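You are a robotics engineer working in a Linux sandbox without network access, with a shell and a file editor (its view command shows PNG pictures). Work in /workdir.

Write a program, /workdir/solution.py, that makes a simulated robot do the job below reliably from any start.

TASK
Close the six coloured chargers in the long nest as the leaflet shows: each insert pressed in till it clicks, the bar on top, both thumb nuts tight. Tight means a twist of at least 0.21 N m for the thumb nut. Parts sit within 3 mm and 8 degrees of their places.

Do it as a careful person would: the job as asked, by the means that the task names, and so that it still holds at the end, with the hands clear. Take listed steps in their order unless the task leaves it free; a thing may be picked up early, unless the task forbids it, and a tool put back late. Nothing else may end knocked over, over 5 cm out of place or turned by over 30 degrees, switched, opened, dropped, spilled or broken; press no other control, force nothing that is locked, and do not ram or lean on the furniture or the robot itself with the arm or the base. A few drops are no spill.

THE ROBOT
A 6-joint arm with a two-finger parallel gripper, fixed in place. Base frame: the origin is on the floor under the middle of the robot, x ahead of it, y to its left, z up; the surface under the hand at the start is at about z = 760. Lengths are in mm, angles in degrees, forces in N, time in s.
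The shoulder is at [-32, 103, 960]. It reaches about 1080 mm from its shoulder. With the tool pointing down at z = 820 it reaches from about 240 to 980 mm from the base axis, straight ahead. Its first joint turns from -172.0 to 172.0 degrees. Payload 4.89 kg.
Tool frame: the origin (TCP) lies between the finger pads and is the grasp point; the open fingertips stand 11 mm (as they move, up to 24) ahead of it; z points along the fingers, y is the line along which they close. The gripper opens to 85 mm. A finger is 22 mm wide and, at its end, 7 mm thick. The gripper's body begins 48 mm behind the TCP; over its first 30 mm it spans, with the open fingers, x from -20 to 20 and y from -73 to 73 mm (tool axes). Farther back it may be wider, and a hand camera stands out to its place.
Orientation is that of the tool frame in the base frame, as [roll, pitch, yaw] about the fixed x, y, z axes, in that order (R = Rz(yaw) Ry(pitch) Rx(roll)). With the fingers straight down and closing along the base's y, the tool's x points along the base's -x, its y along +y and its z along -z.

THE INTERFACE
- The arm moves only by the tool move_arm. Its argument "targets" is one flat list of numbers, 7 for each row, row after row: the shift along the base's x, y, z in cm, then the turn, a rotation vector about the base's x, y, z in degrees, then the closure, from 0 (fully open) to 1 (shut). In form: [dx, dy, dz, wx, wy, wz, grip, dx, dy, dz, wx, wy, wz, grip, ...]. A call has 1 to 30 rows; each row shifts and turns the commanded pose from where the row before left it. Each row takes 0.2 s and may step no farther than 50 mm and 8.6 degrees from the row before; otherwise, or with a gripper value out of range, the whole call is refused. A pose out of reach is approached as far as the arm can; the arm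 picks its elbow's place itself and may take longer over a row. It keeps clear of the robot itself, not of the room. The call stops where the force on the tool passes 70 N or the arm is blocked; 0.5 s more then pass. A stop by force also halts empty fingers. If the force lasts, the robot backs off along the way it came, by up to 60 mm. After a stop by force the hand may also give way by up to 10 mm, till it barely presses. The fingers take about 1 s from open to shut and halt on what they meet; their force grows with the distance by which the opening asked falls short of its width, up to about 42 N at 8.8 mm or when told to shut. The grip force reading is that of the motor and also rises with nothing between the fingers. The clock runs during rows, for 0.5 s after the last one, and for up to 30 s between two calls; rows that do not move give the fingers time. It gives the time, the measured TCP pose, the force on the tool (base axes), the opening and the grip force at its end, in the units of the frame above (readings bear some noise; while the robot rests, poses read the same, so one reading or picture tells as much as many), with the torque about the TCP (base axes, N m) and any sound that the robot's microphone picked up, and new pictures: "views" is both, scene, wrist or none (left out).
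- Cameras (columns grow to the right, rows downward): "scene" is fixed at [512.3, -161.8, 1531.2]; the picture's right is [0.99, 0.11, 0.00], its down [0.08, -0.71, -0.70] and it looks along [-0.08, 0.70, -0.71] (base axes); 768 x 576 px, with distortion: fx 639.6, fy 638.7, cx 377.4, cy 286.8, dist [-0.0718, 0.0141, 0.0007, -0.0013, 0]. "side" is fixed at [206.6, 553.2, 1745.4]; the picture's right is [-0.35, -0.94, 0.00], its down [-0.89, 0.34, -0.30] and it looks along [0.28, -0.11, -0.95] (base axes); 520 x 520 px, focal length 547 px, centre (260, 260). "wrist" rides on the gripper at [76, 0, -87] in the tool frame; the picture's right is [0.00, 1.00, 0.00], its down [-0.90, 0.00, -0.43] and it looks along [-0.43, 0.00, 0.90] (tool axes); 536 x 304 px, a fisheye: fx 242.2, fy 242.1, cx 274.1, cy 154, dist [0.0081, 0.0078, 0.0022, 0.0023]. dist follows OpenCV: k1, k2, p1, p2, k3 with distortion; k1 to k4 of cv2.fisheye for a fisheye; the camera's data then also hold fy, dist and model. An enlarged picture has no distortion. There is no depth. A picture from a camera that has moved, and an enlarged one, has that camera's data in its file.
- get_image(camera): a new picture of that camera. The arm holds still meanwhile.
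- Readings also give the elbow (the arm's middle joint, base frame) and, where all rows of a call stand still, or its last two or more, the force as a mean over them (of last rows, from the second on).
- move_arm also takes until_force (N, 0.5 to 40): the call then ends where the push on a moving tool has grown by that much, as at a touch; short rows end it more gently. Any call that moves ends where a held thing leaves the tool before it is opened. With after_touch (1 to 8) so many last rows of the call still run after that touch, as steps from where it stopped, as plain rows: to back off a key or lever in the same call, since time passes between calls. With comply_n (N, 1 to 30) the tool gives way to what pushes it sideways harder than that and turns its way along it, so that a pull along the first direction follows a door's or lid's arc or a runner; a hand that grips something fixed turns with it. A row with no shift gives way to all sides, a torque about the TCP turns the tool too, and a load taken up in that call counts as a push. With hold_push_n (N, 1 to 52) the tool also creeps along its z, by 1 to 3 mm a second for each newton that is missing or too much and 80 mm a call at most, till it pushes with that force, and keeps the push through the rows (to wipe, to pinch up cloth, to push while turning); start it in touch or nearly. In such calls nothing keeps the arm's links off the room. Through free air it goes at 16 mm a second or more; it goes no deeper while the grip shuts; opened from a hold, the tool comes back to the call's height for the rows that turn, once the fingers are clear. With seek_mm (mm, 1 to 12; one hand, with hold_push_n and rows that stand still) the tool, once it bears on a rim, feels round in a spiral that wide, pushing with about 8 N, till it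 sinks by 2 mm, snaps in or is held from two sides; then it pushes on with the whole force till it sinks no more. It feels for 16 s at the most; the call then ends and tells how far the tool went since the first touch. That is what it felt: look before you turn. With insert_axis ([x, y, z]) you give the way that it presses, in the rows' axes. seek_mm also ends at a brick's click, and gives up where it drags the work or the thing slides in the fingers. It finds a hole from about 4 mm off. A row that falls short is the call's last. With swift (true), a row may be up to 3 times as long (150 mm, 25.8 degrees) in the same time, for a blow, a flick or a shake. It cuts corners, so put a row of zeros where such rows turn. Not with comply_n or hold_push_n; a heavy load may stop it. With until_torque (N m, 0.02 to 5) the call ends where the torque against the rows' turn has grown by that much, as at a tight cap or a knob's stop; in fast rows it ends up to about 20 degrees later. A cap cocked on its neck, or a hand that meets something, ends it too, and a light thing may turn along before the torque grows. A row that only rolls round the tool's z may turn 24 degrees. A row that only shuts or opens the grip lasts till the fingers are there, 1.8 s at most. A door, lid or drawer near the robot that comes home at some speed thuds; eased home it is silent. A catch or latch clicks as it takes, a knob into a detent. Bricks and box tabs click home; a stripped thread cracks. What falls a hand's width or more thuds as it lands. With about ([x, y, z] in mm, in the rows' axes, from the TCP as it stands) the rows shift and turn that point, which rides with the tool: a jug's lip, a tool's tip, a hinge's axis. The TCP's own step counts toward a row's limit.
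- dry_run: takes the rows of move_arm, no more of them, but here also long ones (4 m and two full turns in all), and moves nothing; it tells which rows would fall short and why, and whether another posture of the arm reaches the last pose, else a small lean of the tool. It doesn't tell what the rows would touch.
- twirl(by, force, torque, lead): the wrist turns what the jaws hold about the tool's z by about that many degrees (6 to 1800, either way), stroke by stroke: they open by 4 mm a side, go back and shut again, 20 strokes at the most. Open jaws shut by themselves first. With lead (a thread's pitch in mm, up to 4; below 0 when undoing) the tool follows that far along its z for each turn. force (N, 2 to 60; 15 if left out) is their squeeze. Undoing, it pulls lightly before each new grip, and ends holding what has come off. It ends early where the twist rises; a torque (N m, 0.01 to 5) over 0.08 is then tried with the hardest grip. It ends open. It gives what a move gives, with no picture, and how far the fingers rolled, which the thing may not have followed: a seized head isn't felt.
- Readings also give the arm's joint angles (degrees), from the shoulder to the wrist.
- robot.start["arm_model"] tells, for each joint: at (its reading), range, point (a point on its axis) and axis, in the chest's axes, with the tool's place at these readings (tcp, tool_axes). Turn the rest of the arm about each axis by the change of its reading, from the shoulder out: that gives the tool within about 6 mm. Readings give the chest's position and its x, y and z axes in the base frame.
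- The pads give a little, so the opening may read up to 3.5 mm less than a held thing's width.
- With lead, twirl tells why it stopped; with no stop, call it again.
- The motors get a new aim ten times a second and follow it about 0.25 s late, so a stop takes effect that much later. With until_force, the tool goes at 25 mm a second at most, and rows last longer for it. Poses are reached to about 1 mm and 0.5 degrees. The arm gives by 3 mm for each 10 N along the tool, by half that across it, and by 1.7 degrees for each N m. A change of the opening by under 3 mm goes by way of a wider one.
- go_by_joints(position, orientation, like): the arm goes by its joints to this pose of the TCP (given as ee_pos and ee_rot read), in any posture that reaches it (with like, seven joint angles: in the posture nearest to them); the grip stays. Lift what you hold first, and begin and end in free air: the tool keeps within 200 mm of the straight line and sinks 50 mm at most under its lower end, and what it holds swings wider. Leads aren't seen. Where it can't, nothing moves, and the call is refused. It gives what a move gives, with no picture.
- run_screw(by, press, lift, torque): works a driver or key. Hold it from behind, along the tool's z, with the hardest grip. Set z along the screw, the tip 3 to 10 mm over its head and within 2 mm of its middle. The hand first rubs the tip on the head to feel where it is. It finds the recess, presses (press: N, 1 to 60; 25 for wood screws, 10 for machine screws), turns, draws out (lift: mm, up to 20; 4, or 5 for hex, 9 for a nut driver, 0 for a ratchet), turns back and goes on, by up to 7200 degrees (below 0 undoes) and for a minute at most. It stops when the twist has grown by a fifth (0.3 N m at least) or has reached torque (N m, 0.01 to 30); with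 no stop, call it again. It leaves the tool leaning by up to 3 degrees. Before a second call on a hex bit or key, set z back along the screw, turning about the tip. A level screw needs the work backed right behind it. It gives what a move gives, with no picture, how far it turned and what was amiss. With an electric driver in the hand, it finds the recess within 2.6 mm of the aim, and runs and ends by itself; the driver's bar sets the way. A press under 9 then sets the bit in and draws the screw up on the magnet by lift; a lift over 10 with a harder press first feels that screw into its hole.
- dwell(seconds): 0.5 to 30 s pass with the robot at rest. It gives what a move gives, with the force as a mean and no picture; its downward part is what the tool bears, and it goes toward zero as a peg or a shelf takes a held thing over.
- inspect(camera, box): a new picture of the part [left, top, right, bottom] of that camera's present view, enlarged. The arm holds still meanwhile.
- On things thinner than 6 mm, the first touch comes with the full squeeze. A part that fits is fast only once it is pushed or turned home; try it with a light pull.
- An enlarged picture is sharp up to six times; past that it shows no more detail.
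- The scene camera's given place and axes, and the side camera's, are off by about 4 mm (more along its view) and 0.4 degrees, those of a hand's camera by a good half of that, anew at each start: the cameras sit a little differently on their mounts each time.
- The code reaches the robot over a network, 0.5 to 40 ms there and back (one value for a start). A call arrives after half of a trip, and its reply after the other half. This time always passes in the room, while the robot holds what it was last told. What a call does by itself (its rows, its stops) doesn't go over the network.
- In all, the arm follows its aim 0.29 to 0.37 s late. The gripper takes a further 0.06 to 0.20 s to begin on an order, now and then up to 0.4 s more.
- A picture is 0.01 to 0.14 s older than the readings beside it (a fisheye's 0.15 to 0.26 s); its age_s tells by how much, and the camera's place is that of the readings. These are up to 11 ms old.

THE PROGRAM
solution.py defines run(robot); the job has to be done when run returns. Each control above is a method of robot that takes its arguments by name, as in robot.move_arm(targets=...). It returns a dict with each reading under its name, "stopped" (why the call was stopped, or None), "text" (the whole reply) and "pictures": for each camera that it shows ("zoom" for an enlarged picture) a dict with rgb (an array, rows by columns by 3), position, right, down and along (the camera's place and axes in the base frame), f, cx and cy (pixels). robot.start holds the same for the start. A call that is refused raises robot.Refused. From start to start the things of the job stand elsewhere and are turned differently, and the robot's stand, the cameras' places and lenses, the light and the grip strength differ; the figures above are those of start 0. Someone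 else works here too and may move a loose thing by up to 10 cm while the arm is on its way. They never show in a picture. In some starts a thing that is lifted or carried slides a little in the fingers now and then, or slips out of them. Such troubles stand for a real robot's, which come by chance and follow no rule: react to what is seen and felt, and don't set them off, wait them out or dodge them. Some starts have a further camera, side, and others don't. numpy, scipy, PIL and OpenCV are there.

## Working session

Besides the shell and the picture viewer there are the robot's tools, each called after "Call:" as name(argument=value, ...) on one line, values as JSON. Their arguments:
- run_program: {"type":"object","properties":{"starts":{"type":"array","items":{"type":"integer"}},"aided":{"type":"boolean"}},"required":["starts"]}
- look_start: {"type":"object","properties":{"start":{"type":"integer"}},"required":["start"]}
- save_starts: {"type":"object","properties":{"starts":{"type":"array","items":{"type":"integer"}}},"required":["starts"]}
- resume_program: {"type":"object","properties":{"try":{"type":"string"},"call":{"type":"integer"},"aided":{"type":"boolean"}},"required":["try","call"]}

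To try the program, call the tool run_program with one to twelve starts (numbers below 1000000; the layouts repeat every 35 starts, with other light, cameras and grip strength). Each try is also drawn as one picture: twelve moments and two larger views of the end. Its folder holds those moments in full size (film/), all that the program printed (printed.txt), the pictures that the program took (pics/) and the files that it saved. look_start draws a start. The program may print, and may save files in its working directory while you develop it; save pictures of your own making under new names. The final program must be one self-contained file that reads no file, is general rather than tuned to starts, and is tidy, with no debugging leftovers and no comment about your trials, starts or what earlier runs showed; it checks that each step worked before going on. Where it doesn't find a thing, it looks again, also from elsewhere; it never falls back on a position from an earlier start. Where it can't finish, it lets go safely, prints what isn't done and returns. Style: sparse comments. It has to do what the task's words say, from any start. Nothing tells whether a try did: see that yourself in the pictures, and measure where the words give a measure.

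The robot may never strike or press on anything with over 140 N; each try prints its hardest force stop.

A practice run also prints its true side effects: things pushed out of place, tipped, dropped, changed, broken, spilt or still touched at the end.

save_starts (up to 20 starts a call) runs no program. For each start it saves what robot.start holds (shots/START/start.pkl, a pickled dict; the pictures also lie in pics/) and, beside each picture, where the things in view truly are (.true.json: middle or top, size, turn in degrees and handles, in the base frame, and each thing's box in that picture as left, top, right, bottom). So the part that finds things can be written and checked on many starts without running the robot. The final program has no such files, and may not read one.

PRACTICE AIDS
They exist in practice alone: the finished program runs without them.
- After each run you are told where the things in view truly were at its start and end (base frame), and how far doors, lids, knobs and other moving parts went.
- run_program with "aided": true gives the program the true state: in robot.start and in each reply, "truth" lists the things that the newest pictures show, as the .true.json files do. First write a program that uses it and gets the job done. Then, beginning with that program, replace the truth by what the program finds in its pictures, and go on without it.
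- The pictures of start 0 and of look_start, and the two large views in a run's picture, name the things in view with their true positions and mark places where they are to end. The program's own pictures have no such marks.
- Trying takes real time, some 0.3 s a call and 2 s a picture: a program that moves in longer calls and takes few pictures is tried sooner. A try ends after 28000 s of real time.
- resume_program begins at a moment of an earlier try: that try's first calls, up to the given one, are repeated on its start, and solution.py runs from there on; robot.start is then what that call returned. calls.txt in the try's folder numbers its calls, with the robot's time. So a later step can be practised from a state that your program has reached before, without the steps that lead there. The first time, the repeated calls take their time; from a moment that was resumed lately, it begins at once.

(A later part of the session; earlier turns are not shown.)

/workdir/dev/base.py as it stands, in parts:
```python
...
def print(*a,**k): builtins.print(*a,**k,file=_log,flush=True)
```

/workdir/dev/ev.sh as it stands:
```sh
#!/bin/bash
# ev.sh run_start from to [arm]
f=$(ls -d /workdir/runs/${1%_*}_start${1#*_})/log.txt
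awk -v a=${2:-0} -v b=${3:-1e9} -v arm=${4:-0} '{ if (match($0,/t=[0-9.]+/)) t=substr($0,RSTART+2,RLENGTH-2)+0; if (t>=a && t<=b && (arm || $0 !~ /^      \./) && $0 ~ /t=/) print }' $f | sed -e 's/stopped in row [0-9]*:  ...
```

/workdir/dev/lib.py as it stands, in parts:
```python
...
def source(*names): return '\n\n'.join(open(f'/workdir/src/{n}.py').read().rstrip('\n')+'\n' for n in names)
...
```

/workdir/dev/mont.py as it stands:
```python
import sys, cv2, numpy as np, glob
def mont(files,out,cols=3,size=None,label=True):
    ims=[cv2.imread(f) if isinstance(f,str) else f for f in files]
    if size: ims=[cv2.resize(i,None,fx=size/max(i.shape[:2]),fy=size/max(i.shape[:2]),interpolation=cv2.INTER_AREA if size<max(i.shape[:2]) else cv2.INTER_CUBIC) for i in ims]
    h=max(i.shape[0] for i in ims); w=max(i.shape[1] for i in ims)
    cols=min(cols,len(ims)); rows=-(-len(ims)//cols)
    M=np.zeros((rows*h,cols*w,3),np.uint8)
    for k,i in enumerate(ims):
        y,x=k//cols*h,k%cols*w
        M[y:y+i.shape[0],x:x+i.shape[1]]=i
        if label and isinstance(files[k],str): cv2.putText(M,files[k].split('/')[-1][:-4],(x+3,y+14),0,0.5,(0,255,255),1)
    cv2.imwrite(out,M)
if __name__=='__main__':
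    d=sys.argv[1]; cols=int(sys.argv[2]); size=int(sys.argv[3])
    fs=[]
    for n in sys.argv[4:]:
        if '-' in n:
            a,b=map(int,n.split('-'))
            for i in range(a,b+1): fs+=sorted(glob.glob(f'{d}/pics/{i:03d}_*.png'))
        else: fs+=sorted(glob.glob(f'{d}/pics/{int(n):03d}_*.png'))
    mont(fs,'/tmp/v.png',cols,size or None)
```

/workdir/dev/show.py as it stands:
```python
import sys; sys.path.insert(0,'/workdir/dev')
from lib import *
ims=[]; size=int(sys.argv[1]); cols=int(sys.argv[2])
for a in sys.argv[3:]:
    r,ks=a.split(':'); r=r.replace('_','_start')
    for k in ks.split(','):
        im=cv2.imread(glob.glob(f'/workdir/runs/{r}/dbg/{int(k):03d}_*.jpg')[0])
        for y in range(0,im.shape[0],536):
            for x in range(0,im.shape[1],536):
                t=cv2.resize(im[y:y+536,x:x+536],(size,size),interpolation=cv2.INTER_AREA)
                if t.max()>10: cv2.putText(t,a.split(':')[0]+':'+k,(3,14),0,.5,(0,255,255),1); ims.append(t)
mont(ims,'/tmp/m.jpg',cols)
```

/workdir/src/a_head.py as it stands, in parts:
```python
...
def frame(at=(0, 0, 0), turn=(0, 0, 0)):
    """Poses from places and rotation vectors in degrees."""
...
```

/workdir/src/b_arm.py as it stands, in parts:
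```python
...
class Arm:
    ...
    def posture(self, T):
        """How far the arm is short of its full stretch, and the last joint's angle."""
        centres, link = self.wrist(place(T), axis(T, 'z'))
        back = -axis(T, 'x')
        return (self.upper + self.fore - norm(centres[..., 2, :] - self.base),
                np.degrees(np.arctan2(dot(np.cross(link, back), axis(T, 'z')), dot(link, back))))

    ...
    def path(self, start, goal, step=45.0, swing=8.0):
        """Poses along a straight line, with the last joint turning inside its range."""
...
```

Call:
run_program(starts=[0,1,2,6], aided=true)

```text
start 0: the program ran to its end; ended at 1000 s after 411 calls; force stops 0; side effects: none; picture: runs/031_start0/film.png
truly, at the start (base frame, mm): closing nest middle [338.0, 483.0, 806.0], turned -26.0 degrees; blue casing middle [703.0, 316.0, 788.0], turned 126.0 degrees; red casing middle [439.0, 712.0, 788.0], turned -119.0 degrees; yellow casing middle [515.0, 516.0, 793.0], turned 45.0 degrees; yellow casing middle [612.0, 419.0, 793.0], turned 45.0 degrees; blue casing middle [482.0, 549.0, 793.0], turned 45.0 degrees; red casing middle [547.0, 484.0, 793.0], turned 45.0 degrees; clamp bar middle [624.0, 593.0, 792.0], turned -45.0 degrees; power insert middle [669.0, 649.0, 767.0], turned 144.0 degrees; power insert middle [529.0, 595.0, 789.0], turned 45.0 degrees; power insert middle [561.0, 563.0, 789.0], turned 45.0 degrees; power insert middle [595.0, 343.0, 767.0], turned 38.0 degrees; power insert middle [626.0, 498.0, 789.0], turned 45.0 degrees; power insert middle [659.0, 465.0, 789.0], turned 45.0 degrees; thumb nut middle [414.0, 590.0, 796.0], turned 100.0 degrees; thumb nut middle [665.0, 413.0, 793.0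], turned -45.0 degrees
truly, at the end (base frame, mm): closing nest middle [338.0, 483.0, 806.0], turned -26.0 degrees; blue casing middle [390.0, 458.0, 796.0], turned 64.0 degrees; red casing middle [418.0, 520.0, 770.0], turned -164.0 degrees; yellow casing middle [354.0, 473.0, 796.0], turned 64.0 degrees; yellow casing middle [321.0, 490.0, 796.0], turned 64.0 degrees; blue casing middle [252.0, 522.0, 796.0], turned 64.0 degrees; red casing middle [287.0, 507.0, 796.0], turned 64.0 degrees; clamp bar middle [624.0, 593.0, 792.0], turned -45.0 degrees; power insert middle [669.0, 649.0, 767.0], turned 144.0 degrees; power insert middle [529.0, 595.0, 789.0], turned 45.0 degrees; power insert middle [561.0, 563.0, 789.0], turned 45.0 degrees; power insert middle [595.0, 343.0, 767.0], turned 38.0 degrees; power insert middle [626.0, 498.0, 789.0], turned 45.0 degrees; power insert middle [659.0, 465.0, 789.0], turned 45.0 degrees; thumb nut middle [414.0, 590.0, 796.0], turned 100.0 degrees; thumb nut middle [665.0, 413.0, 793.0], turned -45.0 degrees
Looking again: the held thing left the tool (test)
Looking again: the held thing left the tool (test)
Looking again: no red casing was found that can be taken
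Looking again: no red casing was found that can be taken
Looking again: no red casing was found that can be taken
Looking again: no red casing was found that can be taken
Looking again: no red casing was found that can be taken
Looking again: no red casing was found that can be taken
Looking again: no red casing was found that can be taken
Not done: red casing 6, insert 1, insert 2, insert 3, insert 4, insert 5, insert 6, bar, thumb nut 1, thumb nut 2

start 1: the program ran to its end; ended at 1817 s after 674 calls; force stops 0; side effects: none; picture: runs/031_start1/film.png
truly, at the start (base frame, mm): closing nest middle [492.0, 376.0, 806.0], turned 138.0 degrees; blue casing middle [451.0, 700.0, 788.0], turned 59.0 degrees; red casing middle [696.0, 292.0, 788.0], turned 103.0 degrees; yellow casing middle [515.0, 516.0, 793.0], turned 45.0 degrees; yellow casing middle [612.0, 419.0, 793.0], turned 45.0 degrees; blue casing middle [482.0, 549.0, 793.0], turned 45.0 degrees; red casing middle [547.0, 484.0, 793.0], turned 45.0 degrees; clamp bar middle [660.0, 582.0, 794.0], turned 137.0 degrees; power insert middle [496.0, 628.0, 789.0], turned 45.0 degrees; power insert middle [479.0, 462.0, 767.0], turned -42.0 degrees; power insert middle [561.0, 563.0, 789.0], turned 45.0 degrees; power insert middle [594.0, 530.0, 789.0], turned 45.0 degrees; power insert middle [626.0, 498.0, 789.0], turned 45.0 degrees; power insert middle [659.0, 465.0, 789.0], turned 45.0 degrees; thumb nut middle [444.0, 634.0, 793.0], turned -45.0 degrees; thumb nut middle [665.0, 413.0, 793.0], turned -45.0 degrees
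truly, at the end (base frame, mm): closing nest middle [492.0, 376.0, 806.0], turned 138.0 degrees; blue casing middle [449.0, 413.0, 796.0], turned -132.0 degrees; red casing middle [534.0, 338.0, 796.0], turned -132.0 degrees; yellow casing middle [478.0, 389.0, 796.0], turned -132.0 degrees; yellow casing middle [507.0, 364.0, 796.0], turned -132.0 degrees; blue casing middle [562.0, 313.0, 796.0], turned -132.0 degrees; red casing middle [421.0, 439.0, 796.0], turned 48.0 degrees; clamp bar middle [492.0, 376.0, 835.0], turned 138.0 degrees; power insert middle [478.0, 389.0, 808.0], turned -132.0 degrees; power insert middle [449.0, 413.0, 808.0], turned -133.0 degrees; power insert middle [562.0, 313.0, 808.0], turned -132.0 degrees; power insert middle [534.0, 338.0, 808.0], turned -132.0 degrees; power insert middle [507.0, 364.0, 808.0], turned -133.0 degrees; power insert middle [421.0, 439.0, 808.0], turned -131.0 degrees; thumb nut middle [386.0, 471.0, 849.0], turned 84.0 degrees; thumb nut middle [598.0, 282.0, 849.0], turned -79.0 degrees
Looking again: the held thing left the tool (test)
Looking again: the insert is not where it was seen
Looking again: the held thing left the tool (test)
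Looking again: the held thing left the tool (test)
Looking again: the held thing left the tool (test)
Done: six chargers closed and clamped.

start 2: the program ran to its end; ended at 2514 s after 912 calls; force stops 0; side effects: none; picture: runs/031_start2/film.png
truly, at the start (base frame, mm): closing nest middle [554.0, 357.0, 806.0], turned 116.0 degrees; blue casing middle [651.0, 451.0, 793.0], turned 45.0 degrees; red casing middle [520.0, 581.0, 793.0], turned 45.0 degrees; yellow casing middle [585.0, 516.0, 793.0], turned 45.0 degrees; yellow casing middle [683.0, 419.0, 793.0], turned 45.0 degrees; blue casing middle [553.0, 549.0, 793.0], turned 45.0 degrees; red casing middle [618.0, 484.0, 793.0], turned 45.0 degrees; clamp bar middle [695.0, 593.0, 792.0], turned -45.0 degrees; power insert middle [707.0, 655.0, 779.0], turned -77.0 degrees; power insert middle [459.0, 559.0, 767.0], turned 24.0 degrees; power insert middle [632.0, 563.0, 789.0], turned 45.0 degrees; power insert middle [618.0, 734.0, 779.0], turned -37.0 degrees; power insert middle [773.0, 308.0, 767.0], turned -159.0 degrees; power insert middle [433.0, 509.0, 767.0], turned 29.0 degrees; thumb nut middle [515.0, 634.0, 793.0], turned -45.0 degrees; thumb nut middle [773.0, 453.0, 796.0], turned 134.0 degrees
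truly, at the end (base frame, mm): closing nest middle [554.0, 357.0, 806.0], turned 116.0 degrees; blue casing middle [528.0, 408.0, 796.0], turned -154.0 degrees; red casing middle [512.0, 442.0, 796.0], turned 26.0 degrees; yellow casing middle [546.0, 374.0, 796.0], turned 27.0 degrees; yellow casing middle [564.0, 340.0, 796.0], turned -153.0 degrees; blue casing middle [597.0, 272.0, 796.0], turned -153.0 degrees; red casing middle [580.0, 305.0, 796.0], turned -154.0 degrees; clamp bar middle [555.0, 357.0, 835.0], turned -64.0 degrees; power insert middle [512.0, 442.0, 808.0], turned -155.0 degrees; power insert middle [546.0, 374.0, 808.0], turned -154.0 degrees; power insert middle [597.0, 272.0, 808.0], turned -153.0 degrees; power insert middle [564.0, 340.0, 808.0], turned -153.0 degrees; power insert middle [580.0, 305.0, 808.0], turned -154.0 degrees; power insert middle [528.0, 408.0, 808.0], turned -154.0 degrees; thumb nut middle [617.0, 230.0, 849.0], turned 43.0 degrees; thumb nut middle [491.0, 484.0, 849.0], turned -42.0 degrees
Looking again: the held thing left the tool (test)
Looking again: the yellow casing 4 does not go in
Looking again: the held thing left the tool (test)
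Looking again: the held thing left the tool (test)
Looking again: the held thing left the tool (test)
Looking again: the insert has turned in the fingers
Looking again: the held thing left the tool (test)
Looking again: stopped in row 2: the held thing left the tool; the commanded pose is now the measured one
Looking again: the held thing left the tool (test)
Looking again: the held thing left the tool (test)
Looking again: the held thing left the tool (test)
Done: six chargers closed and clamped.

start 6: the program ran to its end; ended at 1207 s after 474 calls; force stops 0; side effects: none; picture: runs/031_start6/film.png
truly, at the start (base frame, mm): closing nest middle [561.0, 189.0, 806.0], turned 113.0 degrees; blue casing middle [721.0, 239.0, 793.0], turned 45.0 degrees; red casing middle [591.0, 369.0, 793.0], turned 45.0 degrees; yellow casing middle [656.0, 304.0, 793.0], turned 45.0 degrees; yellow casing middle [754.0, 206.0, 793.0], turned 45.0 degrees; blue casing middle [624.0, 337.0, 793.0], turned 45.0 degrees; red casing middle [689.0, 272.0, 793.0], turned 45.0 degrees; clamp bar middle [766.0, 381.0, 792.0], turned -45.0 degrees; power insert middle [529.0, 441.0, 767.0], turned 136.0 degrees; power insert middle [794.0, 435.0, 767.0], turned -32.0 degrees; power insert middle [703.0, 351.0, 789.0], turned 45.0 degrees; power insert middle [735.0, 318.0, 789.0], turned 45.0 degrees; power insert middle [798.0, 119.0, 767.0], turned -176.0 degrees; power insert middle [800.0, 253.0, 789.0], turned 45.0 degrees; thumb nut middle [623.0, 433.0, 796.0], turned -69.0 degrees; thumb nut middle [806.0, 201.0, 793.0], turned -45.0 degrees
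truly, at the end (base frame, mm): closing nest middle [561.0, 189.0, 806.0], turned 113.0 degrees; blue casing middle [600.0, 102.0, 796.0], turned -156.0 degrees; red casing middle [589.0, 277.0, 778.0], turned 140.0 degrees; yellow casing middle [554.0, 206.0, 796.0], turned -157.0 degrees; yellow casing middle [569.0, 172.0, 796.0], turned -157.0 degrees; blue casing middle [538.0, 241.0, 796.0], turned -157.0 degrees; red casing middle [585.0, 137.0, 796.0], turned -156.0 degrees; clamp bar middle [766.0, 381.0, 792.0], turned -45.0 degrees; power insert middle [529.0, 441.0, 767.0], turned 136.0 degrees; power insert middle [794.0, 435.0, 767.0], turned -32.0 degrees; power insert middle [703.0, 351.0, 789.0], turned 45.0 degrees; power insert middle [736.0, 318.0, 789.0], turned 45.0 degrees; power insert middle [798.0, 119.0, 767.0], turned -176.0 degrees; power insert middle [801.0, 253.0, 789.0], turned 45.0 degrees; thumb nut middle [623.0, 434.0, 796.0], turned -69.0 degrees; thumb nut middle [806.0, 201.0, 793.0], turned -45.0 degrees
Looking again: the held thing left the tool (test)
Looking again: the held thing left the tool (test)
Looking again: the blue casing was not gripped
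Looking again: the held thing left the tool (test)
Looking again: no red casing was found that can be taken
Looking again: no red casing was found that can be taken
Looking again: no red casing was found that can be taken
Looking again: no red casing was found that can be taken
Looking again: no red casing was found that can be taken
Looking again: no red casing was found that can be taken
Looking again: no red casing was found that can be taken
Looking again: no red casing was found that can be taken
Not done: red casing 6, insert 1, insert 2, insert 3, insert 4, insert 5, insert 6, bar, thumb nut 1, thumb nut 2
```

```bash
cd /workdir; cat /tmp/c1.py; for s in 0 6; do W=150 dev/ev.sh 031_$s | grep -A7 "DROP" | tail -22; done
```

```text
import sys,re,time; sys.path.insert(0,'/workdir/dev')
from lib import *
def note(*a,**k): pass
exec(source('a_head','b_arm','c_view','d_fit','e_find','f_space','g_grasp','h_cell'))
r,k=sys.argv[1].replace('_','_start'),int(sys.argv[2])
vs,ts=dbg(r,k); tray=ts[0]; origin=np.r_[place(tray.pose)[:2]-520,760.5]
rel=clutter(origin,vs,ts)
img=cv2.applyColorMap(np.uint8(np.clip(rel.heights*5,0,255)),cv2.COLORMAP_JET)
for t in ts:
    h=cv2.convexHull(np.int32((t.corners[:,:2]-origin[:2])[:,::-1])); cv2.polylines(img,[h],True,(255,255,255),1)
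for p in sys.argv[3:]:
    x,y=map(float,p.split(',')); cv2.circle(img,(int(y-origin[1]),int(x-origin[0])),8,(0,255,255),2)
img=np.rot90(img).copy()
ims=[cv2.resize(v.rgb[...,::-1],(346,346)) for v in vs[:6]]
cv2.imwrite('/tmp/m.jpg',np.hstack([img[:1038],np.vstack([np.hstack(ims[i:i+2]) for i in (0,2,4)])]))
t=183 DROP yellow casing 0.82
t=188 TROUBLE the held thing left the tool (test)
t=211 [016] survey [('bar', 0.97, ([-0., 66., 4.])), ('insert', 0.87, ([-24., -0., 1.])), ('insert', 0.8, ([114., 1., 1.])), ('insert', 0.76, ([69., 1
t=247 [017] study yellow casing 0.85 [355.14 472.86 795.76] 0.1 | truth yellow casing [ 0.14 -0.14 -0.24] yaw 63.0 tilt 0
t=251 [018] confirm 0.93 [('ye
t=259 [019] study blue casing 0.7 [703.85 315.73 788.29] 0.78 | truth blue casing [ 0.85 -0.27 0.29] yaw 126.0 tilt 0
t=259 direct blue casing 5 0 0.23 0.78 32.4
t=268 [020] last look 0.73 [-0.08 -0.06 0.1 ] | truth blue casing [ 0.32 -0.61 0.39] yaw 126.0 tilt 0
--
t=349 DROP red casing 0.72
t=354 TROUBLE the held thing left the tool (test)
t=377 [029] survey [('bar', 0.97, ([-0., 66., 4.])), ('insert', 0.85, ([-24., -0., 1.])), ('insert', 0.78, ([69., -0., 0.])), ('insert', 0.78, ([114.,
t=416 [030] study red casing 0.62 [417.92 519.52 769.31] 88.82 | truth red casing [-0.08 -0.48 -0.69] yaw -164.0 tilt 90
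t=432 [031] look round
t=432 TROUBLE no red casing was found that can be taken
t=475 [032] survey [('bar', 0.96, ([-0., 66., 4.])), ('insert', 0.85, ([-24., -0., 1.])), ('red casing', 0.75, ([ -94., -132., -18.])), ('thumb nut', 
t=513 [033] study red casing 0.62 [417.88 519.34 769.38] 88.73 | truth red casing [-0.12 -0.66 -0.62] yaw -164.0 tilt 90
t=158 [010] survey [('bar', 0.98, ([-0., 66., 4.])), ('insert', 0.89, ([22., 1., 1.])), ('thumb nut', 0.87, ([-138., 2., 7.])), ('blue casing', 0.84, 
t=195 [011] study blue casing 0.84 [623.86 336.39 792.63] 0.68 | truth blue casing [-0.14 -0.61 -0.37] yaw 45.0 tilt 0
t=195 direct blue casing 1 0 0.2 0.68 32.4
t=201 [012] last look 0.87 [ 0.06 -0.03 0.01] | truth blue casing [-0.28 -0.48 -0.37] yaw 45.0 tilt 0
t=205 gripped [-0.56 0.22 0.46] 20.5
t=206 DROP blue casing 0.34
t=212 TROUBLE the held thing left the tool (test)
t=255 [013] survey [('bar', 0.96, ([ 0., 66., 4.])), ('insert', 0.87, ([24., 0., 2.])), ('thumb nut', 0.86, ([-138., 2., 7.])), ('red casing', 0.82, (
t=295 [014] study red casing 0.73 [605.98 221.35 771.26] 88.95 | truth red casing [-0.02 -0.65 -0.74] yaw -157.0 tilt 90
t=303 [015] study blue casing 0.89 [721.13 238.87 792.71] 0.63 | truth blue casing [ 0.13 -0.13 -0.29] yaw 45.0 tilt 0
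t=303 direct blue casing 1 0 0.19 0.63 32.4
t=309 [016] last look 0.41 [ 0.01 -0.01 0. ] | truth blue casing [ 0.25 -0.25 -0.29] yaw 45.0 tilt 0
t=313 gripped [-0.01 0.5 -0.32] 20.4
--
t=552 DROP red casing 0.26
t=557 TROUBLE the held thing left the tool (test)
t=598 [035] survey [('bar', 0.95, ([ 0., 66., 4.])), ('insert', 0.9, ([22., 1., 2.])), ('thumb nut', 0.86, ([-138., 2., 8.])), ('insert', 0.8, ([-22.,
t=635 [036] study red casing 0.21 [583.64 285.62 783.47] 6.96 | truth red casing [-5.36 8.62 5.47] yaw 140.0 tilt 90
t=645 [037] study blue casing 0.27 [638.67 276.92 767.15] 96.34 | truth blue casing [ 8.67 14.92 -17.85] yaw -60.0 tilt 42
t=652 [038] study blue casing 0.69 [629.63 261.61 784.36] 42.43 | truth blue casing [-0.37 -0.39 -0.64] yaw -60.0 tilt 42
t=652 direct blue casing 5 0 95.07 33.39 28.9
t=661 [039] last look 0.75 [ 0.05 0.1 -0.12] | truth blue casing [-0.33 -0.34 -0.74] yaw -60.0 tilt 42
```

```bash
cd /workdir && W=150 dev/ev.sh 031_6 140 900; python3 dev/show.py 400 4 031_0:30 031_6:14,36,38
```

```text
t=158 [010] survey [('bar', 0.98, ([-0., 66., 4.])), ('insert', 0.89, ([22., 1., 1.])), ('thumb nut', 0.87, ([-138., 2., 7.])), ('blue casing', 0.84, 
t=195 [011] study blue casing 0.84 [623.86 336.39 792.63] 0.68 | truth blue casing [-0.14 -0.61 -0.37] yaw 45.0 tilt 0
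t=195 direct blue casing 1 0 0.2 0.68 32.4
t=201 [012] last look 0.87 [ 0.06 -0.03 0.01] | truth blue casing [-0.28 -0.48 -0.37] yaw 45.0 tilt 0
t=205 gripped [-0.56 0.22 0.46] 20.5
t=206 DROP blue casing 0.34
t=212 TROUBLE the held thing left the tool (test)
t=255 [013] survey [('bar', 0.96, ([ 0., 66., 4.])), ('insert', 0.87, ([24., 0., 2.])), ('thumb nut', 0.86, ([-138., 2., 7.])), ('red casing', 0.82, (
t=295 [014] study red casing 0.73 [605.98 221.35 771.26] 88.95 | truth red casing [-0.02 -0.65 -0.74] yaw -157.0 tilt 90
t=303 [015] study blue casing 0.89 [721.13 238.87 792.71] 0.63 | truth blue casing [ 0.13 -0.13 -0.29] yaw 45.0 tilt 0
t=303 direct blue casing 1 0 0.19 0.63 32.4
t=309 [016] last look 0.41 [ 0.01 -0.01 0. ] | truth blue casing [ 0.25 -0.25 -0.29] yaw 45.0 tilt 0
t=313 gripped [-0.01 0.5 -0.32] 20.4
t=322 [017] hold 0.6 [-0.66 -0.07 0.76] [-0.95 -0.56 0.06] | truth blue casing [-0.47 -0.68 -1.75] yaw -156.0 tilt 1
t=332 lowered (0, 0) 3 -1.08 [ 0.02 -0.12]
t=336 [018] confirm 0.93 [('ye
t=345 [019] study yellow casing 0.89 [656.16 304.04 792.71] 0.12 | truth yellow casing [ 0.16 0.04 -0.29] yaw 45.0 tilt 0
t=345 direct yellow casing 4 0 0.04 0.12 32.4
t=350 [020] last look 0.75 [ 0.08 -0.07 0.02] | truth yellow casing [ 0.27 -0.1 -0.27] yaw 45.0 tilt 0
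t=355 gripped [0.31 0.12 0.46] 20.3
t=363 [021] hold 0.77 [-0.73 -0.08 0.7 ] [ 0.16 -0.63 -0.07] | truth yellow casing [-1.15 -0.09 -1.57] yaw -157.0 tilt 0
t=372 lowered (0, 0) 3 -0.89 [-0.79 -0.06]
t=377 [022] confirm 0.92 [('ye
t=386 [023] study red casing 0.75 [606. 221.59 771.16] 88.79 | truth red casing [-0. -0.41 -0.84] yaw -157.0 tilt 90
t=394 [024] study red casing 0.9 [689. 271.25 792.37] 0.7 | truth red casing [-0. -0.75 -0.63] yaw 45.0 tilt 0
t=394 direct red casing 2 0 0.21 0.7 32.4
t=399 [025] last look 0.74 [ 0.04 -0.02 0.03] | truth red casing [-0.12 -0.62 -0.6 ] yaw 45.0 tilt 0
t=404 gripped [-0.27 0.54 0.59] 21.1
t=413 [026] hold 0.72 [-1.28 -0.24 0.44] [-0.3 -0.51 0.45] | truth red casing [-0.88 -0.44 -1.26] yaw -157.0 tilt 0
t=422 lowered (0, 0) 3 -0.89 [-0.13 0.2 ]
t=428 [027] confirm 0.91 [('ye
t=436 [028] study red casing 0.73 [605.93 221.56 771.04] 88.89 | truth red casing [-0.07 -0.44 -0.96] yaw -157.0 tilt 90
t=444 [029] study red casing 0.27 [611.68 233.47 782.94] 4.26 | truth red casing [ 5.68 11.47 10.94] yaw -157.0 tilt 90
t=454 [030] study blue casing 0.48 [637.97 265.13 782.8 ] 22.92 | truth blue casing [ 7.97 3.13 -2.2 ] yaw -58.0 tilt 41
t=454 direct blue casing 5 0 7.76 20.88 32.4
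t=467 [031] last look 0.23 [ 0.1 -0.06 -0.11] | truth blue casing [ 8. 3.11 -2.28] yaw -58.0 tilt 41
t=474 TROUBLE the blue casing was not gripped
t=495 [032] survey [('bar', 0.97, ([-0., 66., 4.])), ('thumb nut', 0.86, ([156., -33., 5.])), ('thumb nut', 0.85, ([-138., 2., 7.])), ('insert', 0.85,
t=532 [033] study red casing 0.66 [605.22 222.05 768.77] 88.86 | truth red casing [ 0.22 0.05 -1.23] yaw -157.0 tilt 90
t=532 park 2 33.8 77.96 1.33 69.0 [417.37 208.16 770.63]
t=545 [034] last look 0.68 [-0.07 0.11 0.31] | truth red casing [ 0.08 0.13 -0.9 ] yaw -157.0 tilt 90
t=550 gripped [ 0.1 -0.22 0.37] 57.1
t=552 DROP red casing 0.26
t=557 TROUBLE the held thing left the tool (test)
t=598 [035] survey [('bar', 0.95, ([ 0., 66., 4.])), ('insert', 0.9, ([22., 1., 2.])), ('thumb nut', 0.86, ([-138., 2., 8.])), ('insert', 0.8, ([-22.,
t=635 [036] study red casing 0.21 [583.64 285.62 783.47] 6.96 | truth red casing [-5.36 8.62 5.47] yaw 140.0 tilt 90
t=645 [037] study blue casing 0.27 [638.67 276.92 767.15] 96.34 | truth blue casing [ 8.67 14.92 -17.85] yaw -60.0 tilt 42
t=652 [038] study blue casing 0.69 [629.63 261.61 784.36] 42.43 | truth blue casing [-0.37 -0.39 -0.64] yaw -60.0 tilt 42
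t=652 direct blue casing 5 0 95.07 33.39 28.9
t=661 [039] last look 0.75 [ 0.05 0.1 -0.12] | truth blue casing [-0.33 -0.34 -0.74] yaw -60.0 tilt 42
t=666 gripped [-0.13 0.5 0.92] 20.7
t=671 [040] hold 0.67 [-1.04 -0.02 0.49] [ 0.75 -1.21 -0.43] | truth blue casing [ 0.6 -0.29 -1.69] yaw -156.0 tilt 0
t=679 lowered (0, 0) 3 -0.86 [ 0.06 -0.34]
t=684 [041] confirm 0.89 [('ye
t=684 TROUBLE no red casing was found that can be taken
t=704 [042] survey [('bar', 0.98, ([-0., 66., 4.])), ('insert', 0.87, ([24., 1., 2.])), ('insert', 0.87, ([-24., 0., 2.])), ('thumb nut', 0.85, ([-138
t=736 [043] study red casing 0.19 [579.97 281.33 790.64] 6.92 | truth red casing [-9.03 4.33 12.64] yaw 140.0 tilt 90
t=736 TROUBLE no red casing was found that can be taken
t=777 [044] survey [('bar', 0.96, ([-0., 66., 4.])), ('insert', 0.89, ([-23., -0., 1.])), ('insert', 0.88, ([22., -0., 1.])), ('thumb nut', 0.83, ([-1
t=814 [045] study red casing 0.2 [581.72 283.02 789. ] 6.96 | truth red casing [-7.28 6.02 11. ] yaw 140.0 tilt 90
t=814 TROUBLE no red casing was found that can be taken
t=855 [046] survey [('bar', 0.98, ([ 0., 66., 4.])), ('insert', 0.88, ([-23., -0., 2.])), ('insert', 0.87, ([22., 1., 2.])), ('thumb nut', 0.87, ([-13
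t=892 [047] study red casing 0.3 [564.59 266.69 791.99] 42.88 | truth red casing [-24.41 -10.31 13.99] yaw 140.0 tilt 90
t=892 TROUBLE no red casing was found that can be taken
```

View /tmp/m.jpg

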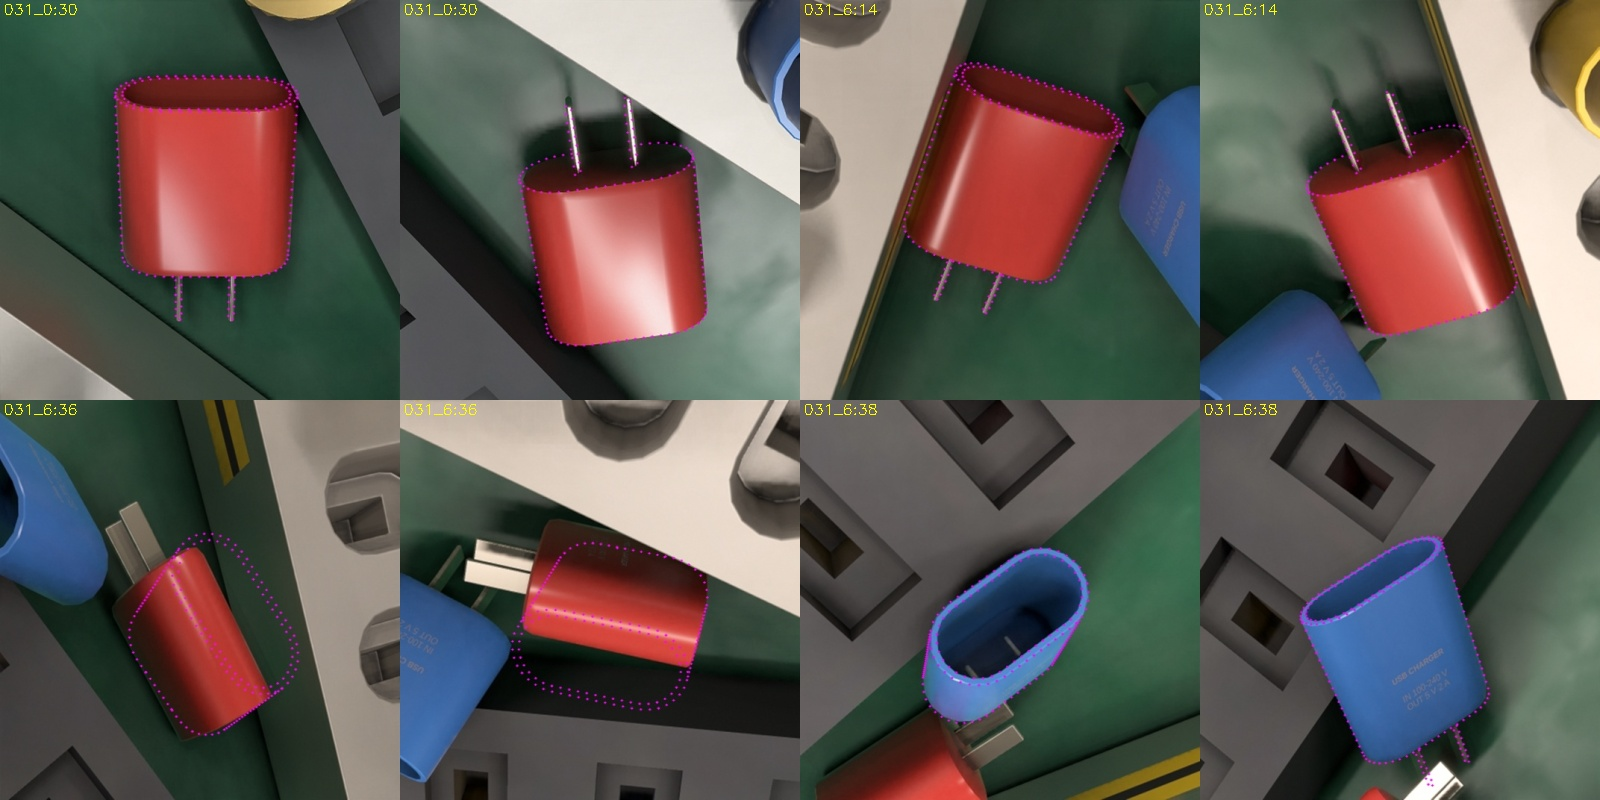

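```bash
cd /workdir && for s in 1 2; do W=140 dev/ev.sh 031_$s | grep -v "confirm\|gripped\|last look\|twirl" | grep -B6 -A4 "TROUBLE [^t]\|TROUBLE the [^h]"; echo; done; W=140 dev/ev.sh 031_1 | grep -A3 DROP | grep "DROP\|study";  W=140 dev/ev.sh 031_2 | grep -A3 DROP | grep "DROP\|study"
```

```text
t=708 [059] study insert 0.62 [463.75 774.74 780.25] 179.8 | truth thumb nut [ 19.75 140.74 -12.75] yaw -45.0 tilt 0
t=716 [060] study insert 0.2 [582.65 797.1 780.93] 21.87 | truth thumb nut [138.65 163.1 -12.07] yaw -45.0 tilt 0
t=727 [061] study insert 0.45 [478.83 462.33 767.04] 87.48 | truth ins [-0.17 0.33 0.04] yaw -43.0 tilt 87
t=737 [062] study insert 0.64 [505.92 452.89 772.53] 62.91 | truth ins [-0.08 0.89 -0.47] yaw -130.0 tilt 62
t=737 park 3 100.0 133.88 18.34 51.0 [307.37 341.63 783.04]
t=777 [064] study insert 0.34 [319.44 336.07 769.37] 66.44 | truth ins [-0.56 0.07 2.37] yaw -114.0 tilt 87
t=777 TROUBLE the insert is not where it was seen
t=818 [065] survey [('bar', 0.97, ([33., 83., 7.])), ('thumb nut', 0.76, ([-156., -33., 5.])), ('thumb nut', 0.68, ([156., -33., 5.])), ('in
t=857 [066] study insert 0.55 [479.21 462.31 766.63] 84.01 | truth ins [ 0.21 0.31 -0.37] yaw -42.0 tilt 87
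t=871 [067] study insert 0.23 [866.71 504.91 778.81] 43.62 | truth thumb nut [200.71 90.91 -14.19] yaw -45.0 tilt 0
t=881 [068] study insert 0.21 [628.11 744.06 784.58] 43.53 | truth clamp bar [-31.89 162.06 -9.42] yaw 137.0 tilt 0

t=396 [032] hold 0.77 [-0.31 -0.14 -0.24] [ 0.07 -0.04 -0.12] | truth yellow casing [ 0.66 0.94 -2.39] yaw 26.0 tilt 1
t=402 lowered (-4, 0) 3 51.73 [-0.2 0.26]
t=403 [033] hold 0.79 [0.14 0.02 0.14] [ 0.1 -0.07 0.04] | truth yellow casing [ 0.53 1.33 -2.33] yaw 26.0 tilt 1
t=410 lowered (0, 1.5) 3 50.48 [0. 0.12]
t=411 [034] hold 0.79 [-0.16 0.12 -0.12] [-0.1 0.04 0.08] | truth yellow casing [ 0.6 1.22 -2.22] yaw 26.0 tilt 1
t=417 lowered (0, -1.5) 3 52.11 [-0.22 0.87]
t=418 TROUBLE the yellow casing 4 does not go in
t=448 [035] survey [('bar', 0.96, ([-0., 66., 4.])), ('thumb nut', 0.85, ([154., 22., 7.])), ('yellow casing', 0.83, ([ 28., -330., 1.])), (
t=484 [036] study red casing 0.26 [542.26 357.08 798.75] 20.56 | truth closing nest [-11.74 0.08 -7.25] yaw 116.0 tilt 0
t=491 [037] study red casing 0.63 [547.05 365.66 810.88] 73.76 | truth red casing [ 0.05 -0.34 -1.12] yaw -30.0 tilt 72
t=502 [038] study yellow casing 0.73 [435.45 293.73 787.49] 0.99 | truth yellow casing [ 0.45 0.73 -0.51] yaw -70.0 tilt 0
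--
t=913 lowered (0, 0) 3 17.64 [0.24 0.09]
t=915 [058] hold 0.82 [-0.07 -0.15 -0.05] [-0.08 1.92 -0. ] | truth yellow casing [ 0.18 -0.32 -0.48] yaw 26.0 tilt 2
t=924 lowered (0, 0) 3 0.71 [-0.06 -0.08]
t=939 [060] study insert 0.87 [632.06 563.16 787.76] 0.9 | truth ins [ 0.06 0.16 -1.24] yaw 45.0 tilt 0
t=939 direct insert 1 0 4.19 0.9 28.0
t=958 [062] hold 0.55 [0.26 0.08 0.19] [0.65 0.21 0.08] | truth ins [-0.05 0.36 -1.55] yaw -154.0 tilt 0
t=958 TROUBLE the insert has turned in the fingers
t=961 DROP insert 0.78
t=993 [063] survey [('bar', 0.96, ([-0., 66., 4.])), ('thumb nut', 0.85, ([154., 22., 7.])), ('thumb nut', 0.77, ([-156., -33., 5.])), ('ins
t=1024 [064] study insert 0.55 [442.59 319.11 766.52] 87.28 | truth ins [ 0.59 0.11 -0.48] yaw 13.0 tilt 87
t=1024 direct insert 1 1 59.19 37.29 49.0
--
t=1575 [104] study insert 0.13 [890.47 381.12 776.9 ] 9.13 | truth thumb nut [117.47 -71.88 -19.1 ] yaw 134.0 tilt 0
t=1585 [105] study insert 0.11 [935.82 359.49 779.47] 20.74 | truth thumb nut [162.82 -93.51 -16.53] yaw 134.0 tilt 0
t=1603 [106] look round
t=1603 park 2 2.39 48.72 3.98 41.6 [291.19 411.63 768.83]
t=1646 [108] study insert 0.57 [310. 420.65 766.25] 87.37 | truth ins [ 0. 0.65 -0.75] yaw 114.0 tilt 87
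t=1646 direct insert 3 1 47.21 42.37 49.0
t=1659 TROUBLE stopped in row 2: the held thing left the tool; the commanded pose is now the measured one
t=1683 [110] survey [('bar', 0.96, ([ 0., 66., 4.])), ('thumb nut', 0.86, ([154., 22., 7.])), ('thumb nut', 0.8, ([-156., -33., 5.])), ('ins
t=1722 [111] study insert 0.55 [297.34 416.05 766.24] 87.31 | truth ins [ 0.34 0.05 -0.76] yaw 112.0 tilt 87
t=1722 direct insert 3 1 47.19 42.31 49.0
t=1742 [113] hold 0.78 [-1.25 -0.2 -0.83] [-0.55 0.38 -0.41] | truth ins [ 0.01 0.01 -0.37] yaw -153.0 tilt 1

t=649 DROP insert 0.61
t=708 [059] study insert 0.62 [463.75 774.74 780.25] 179.8 | truth thumb nut [ 19.75 140.74 -12.75] yaw -45.0 tilt 0
t=915 DROP insert 0.24
t=996 [073] study insert 0.6 [363.82 342.92 766.86] 86.97 | truth ins [-0.18 -0.08 -0.14] yaw -60.0 tilt 87
t=1234 DROP bar 0.38
t=1282 [093] study bar 0.9 [603.95 513.61 793.21] 0.36 | truth clamp bar [-0.05 -0.39 -0.79] yaw 138.0 tilt 0
t=1532 DROP thumb nut 0.49
t=1572 [104] study thumb nut 0.65 [357.92 532.99 767.09] 0.33 | truth thumb nut [ 0.92 -0.01 -0.91] yaw 8.0 tilt 0
t=172 DROP red casing 0.6
t=236 [015] study blue casing 0.9 [650.84 451.21 792.74] 0.4 | truth blue casing [-0.16 0.21 -0.26] yaw 45.0 tilt 0
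t=556 DROP red casing 0.28
t=638 [042] study red casing 0.71 [540.93 380.54 810.99] 89.05 | truth red casing [-0.07 0.54 -1.01] yaw -54.0 tilt 90
t=723 DROP yellow casing 0.47
t=780 [051] study yellow casing 0.14 [482.56 378.34 785.95] 5.24 | truth yellow casing [1.56 9.34 7.95] yaw 4.0 tilt 90
t=805 DROP yellow casing 0.21
t=888 [055] study yellow casing 0.75 [479.41 354.3 768.72] 88.73 | truth yellow casing [ 0.41 0.3 -1.28] yaw 71.0 tilt 90
t=961 DROP insert 0.78
t=1024 [064] study insert 0.55 [442.59 319.11 766.52] 87.28 | truth ins [ 0.59 0.11 -0.48] yaw 13.0 tilt 87
t=1094 DROP insert 0.79
t=1156 [071] study insert 0.78 [707.29 656.02 777.57] 8.72 | truth ins [ 0.29 1.02 -1.43] yaw -77.0 tilt 8
t=1785 DROP bar 0.55
t=1842 [118] study bar 0.93 [614.63 458.59 792.68] 0.27 | truth clamp bar [-0.37 0.59 -1.32] yaw -54.0 tilt 0
t=1896 DROP thumb nut 0.61
t=1942 [125] study thumb nut 0.66 [676.68 316.35 767.02] 0.38 | truth thumb nut [-0.32 0.35 -0.98] yaw -175.0 tilt 0
t=1956 DROP thumb nut 0.67
t=2038 [128] study thumb nut 0.8 [515. 634.07 792.2 ] 0.3 | truth thumb nut [ 0. 0.07 -0.8 ] yaw -45.0 tilt 0
```

```bash
cd /workdir && W=170 dev/ev.sh 031_2 936 962 1; cat > /tmp/d2.py <<'E'
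import sys,re; sys.path.insert(0,'/workdir/dev')
from lib import *
def note(*a,**k): pass
exec(source('a_head','b_arm'))
class R: start=pickle.load(open('/workdir/shots/2/start.pkl','rb'))
arm=Arm(R)
L=[l for l in open('/workdir/runs/031_start2/log.txt') if re.match(r'\s+\. t=95[5-8]',l)]
for l in L:
    a=re.findall(r'\[(.*?)\]',l); T=frame(eval(a[0])); T[:3,:3]=Rotation.from_euler('xyz',eval(a[1]),degrees=True).as_matrix(); print(l[:60],arm.posture(T))
E
python3 /tmp/d2.py; python3 dev/show.py 400 4 031_1:64,61,62 031_2:51
```

```text
 . t=938.7 [509.3, 599.8, 904.1] [159.0, -16.8, 9.3] err [-0.36 -0.68 0.29] F [-0.5, -0.5, 1.6] w 43.9 
t=939 [060] study insert 0.87 [632.06 563.16 787.76] 0.9 | truth ins [ 0.06 0.16 -1.24] yaw 45.0 tilt 0
t=939 direct insert 1 0 4.19 0.9 28.0
 . t=944.8 [632.2, 562.4, 852.3] [179.0, 0.2, -135.0] err [-0.56 0.02 -0.61] F [-0.5, 0.5, -0.7] w 28.0 
t=945 [061] last look 0.75 [-0.04 -0. -0.01] | truth ins [ 0.08 0.11 -1.26] yaw 45.0 tilt 0
 . t=946.3 [632.0, 562.4, 843.1] [179.0, 0.2, -135.0] err [-0.66 -0.08 -0.81] F [1.2, -0.5, -0.5] w 28.0 
 . t=948.0 [632.6, 562.7, 825.2] [179.0, 0.2, -135.0] err [0.24 0.03 0.24] F [0.3, -0.2, 0.4] w 28.0 
 . t=949.5 [632.6, 562.7, 825.2] [179.0, 0.2, -135.0] err [0.21 0.03 0.11] F [0.5, -0.1, -0.3] w 16.5 
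t=950 gripped [ 0.2 -0. 0.26] 16.5
 . t=950.6 [633.2, 561.8, 853.8] [179.0, 0.2, -135.0] err [ 0.51 -0.57 0.71] F [-0.1, 0.5, 0.0] w 16.5 
 . t=957.5 [596.6, 271.3, 894.2] [179.5, 0.3, 26.5] err [ 0.31 -0.37 1.01] F [0.4, 1.0, -0.4] w 16.5 
 . t=958.4 [596.6, 271.3, 894.1] [179.5, 0.3, 26.5] err [ 0.31 -0.37 0.91] F [-0.6, 1.2, -0.7] w 16.5 
t=958 [062] hold 0.55 [0.26 0.08 0.19] [0.65 0.21 0.08] | truth ins [-0.05 0.36 -1.55] yaw -154.0 tilt 0
t=958 TROUBLE the insert has turned in the fingers
 . t=961.0 [596.3, 271.1, 924.0] [179.5, 0.3, 26.5] err [ 0.11 -0.67 0.81] F [0.4, -0.3, 0.1] w 16.5 
t=961 DROP insert 0.78
      . t=957.5 [596.6, 271.3, 894.2] [179.5, 0.3, 26.5] err (np.float64(298.44662112362687), np.float64(167.69421408719936))
      . t=958.4 [596.6, 271.3, 894.1] [179.5, 0.3, 26.5] err (np.float64(298.48065468664674), np.float64(167.69421408719936))
```

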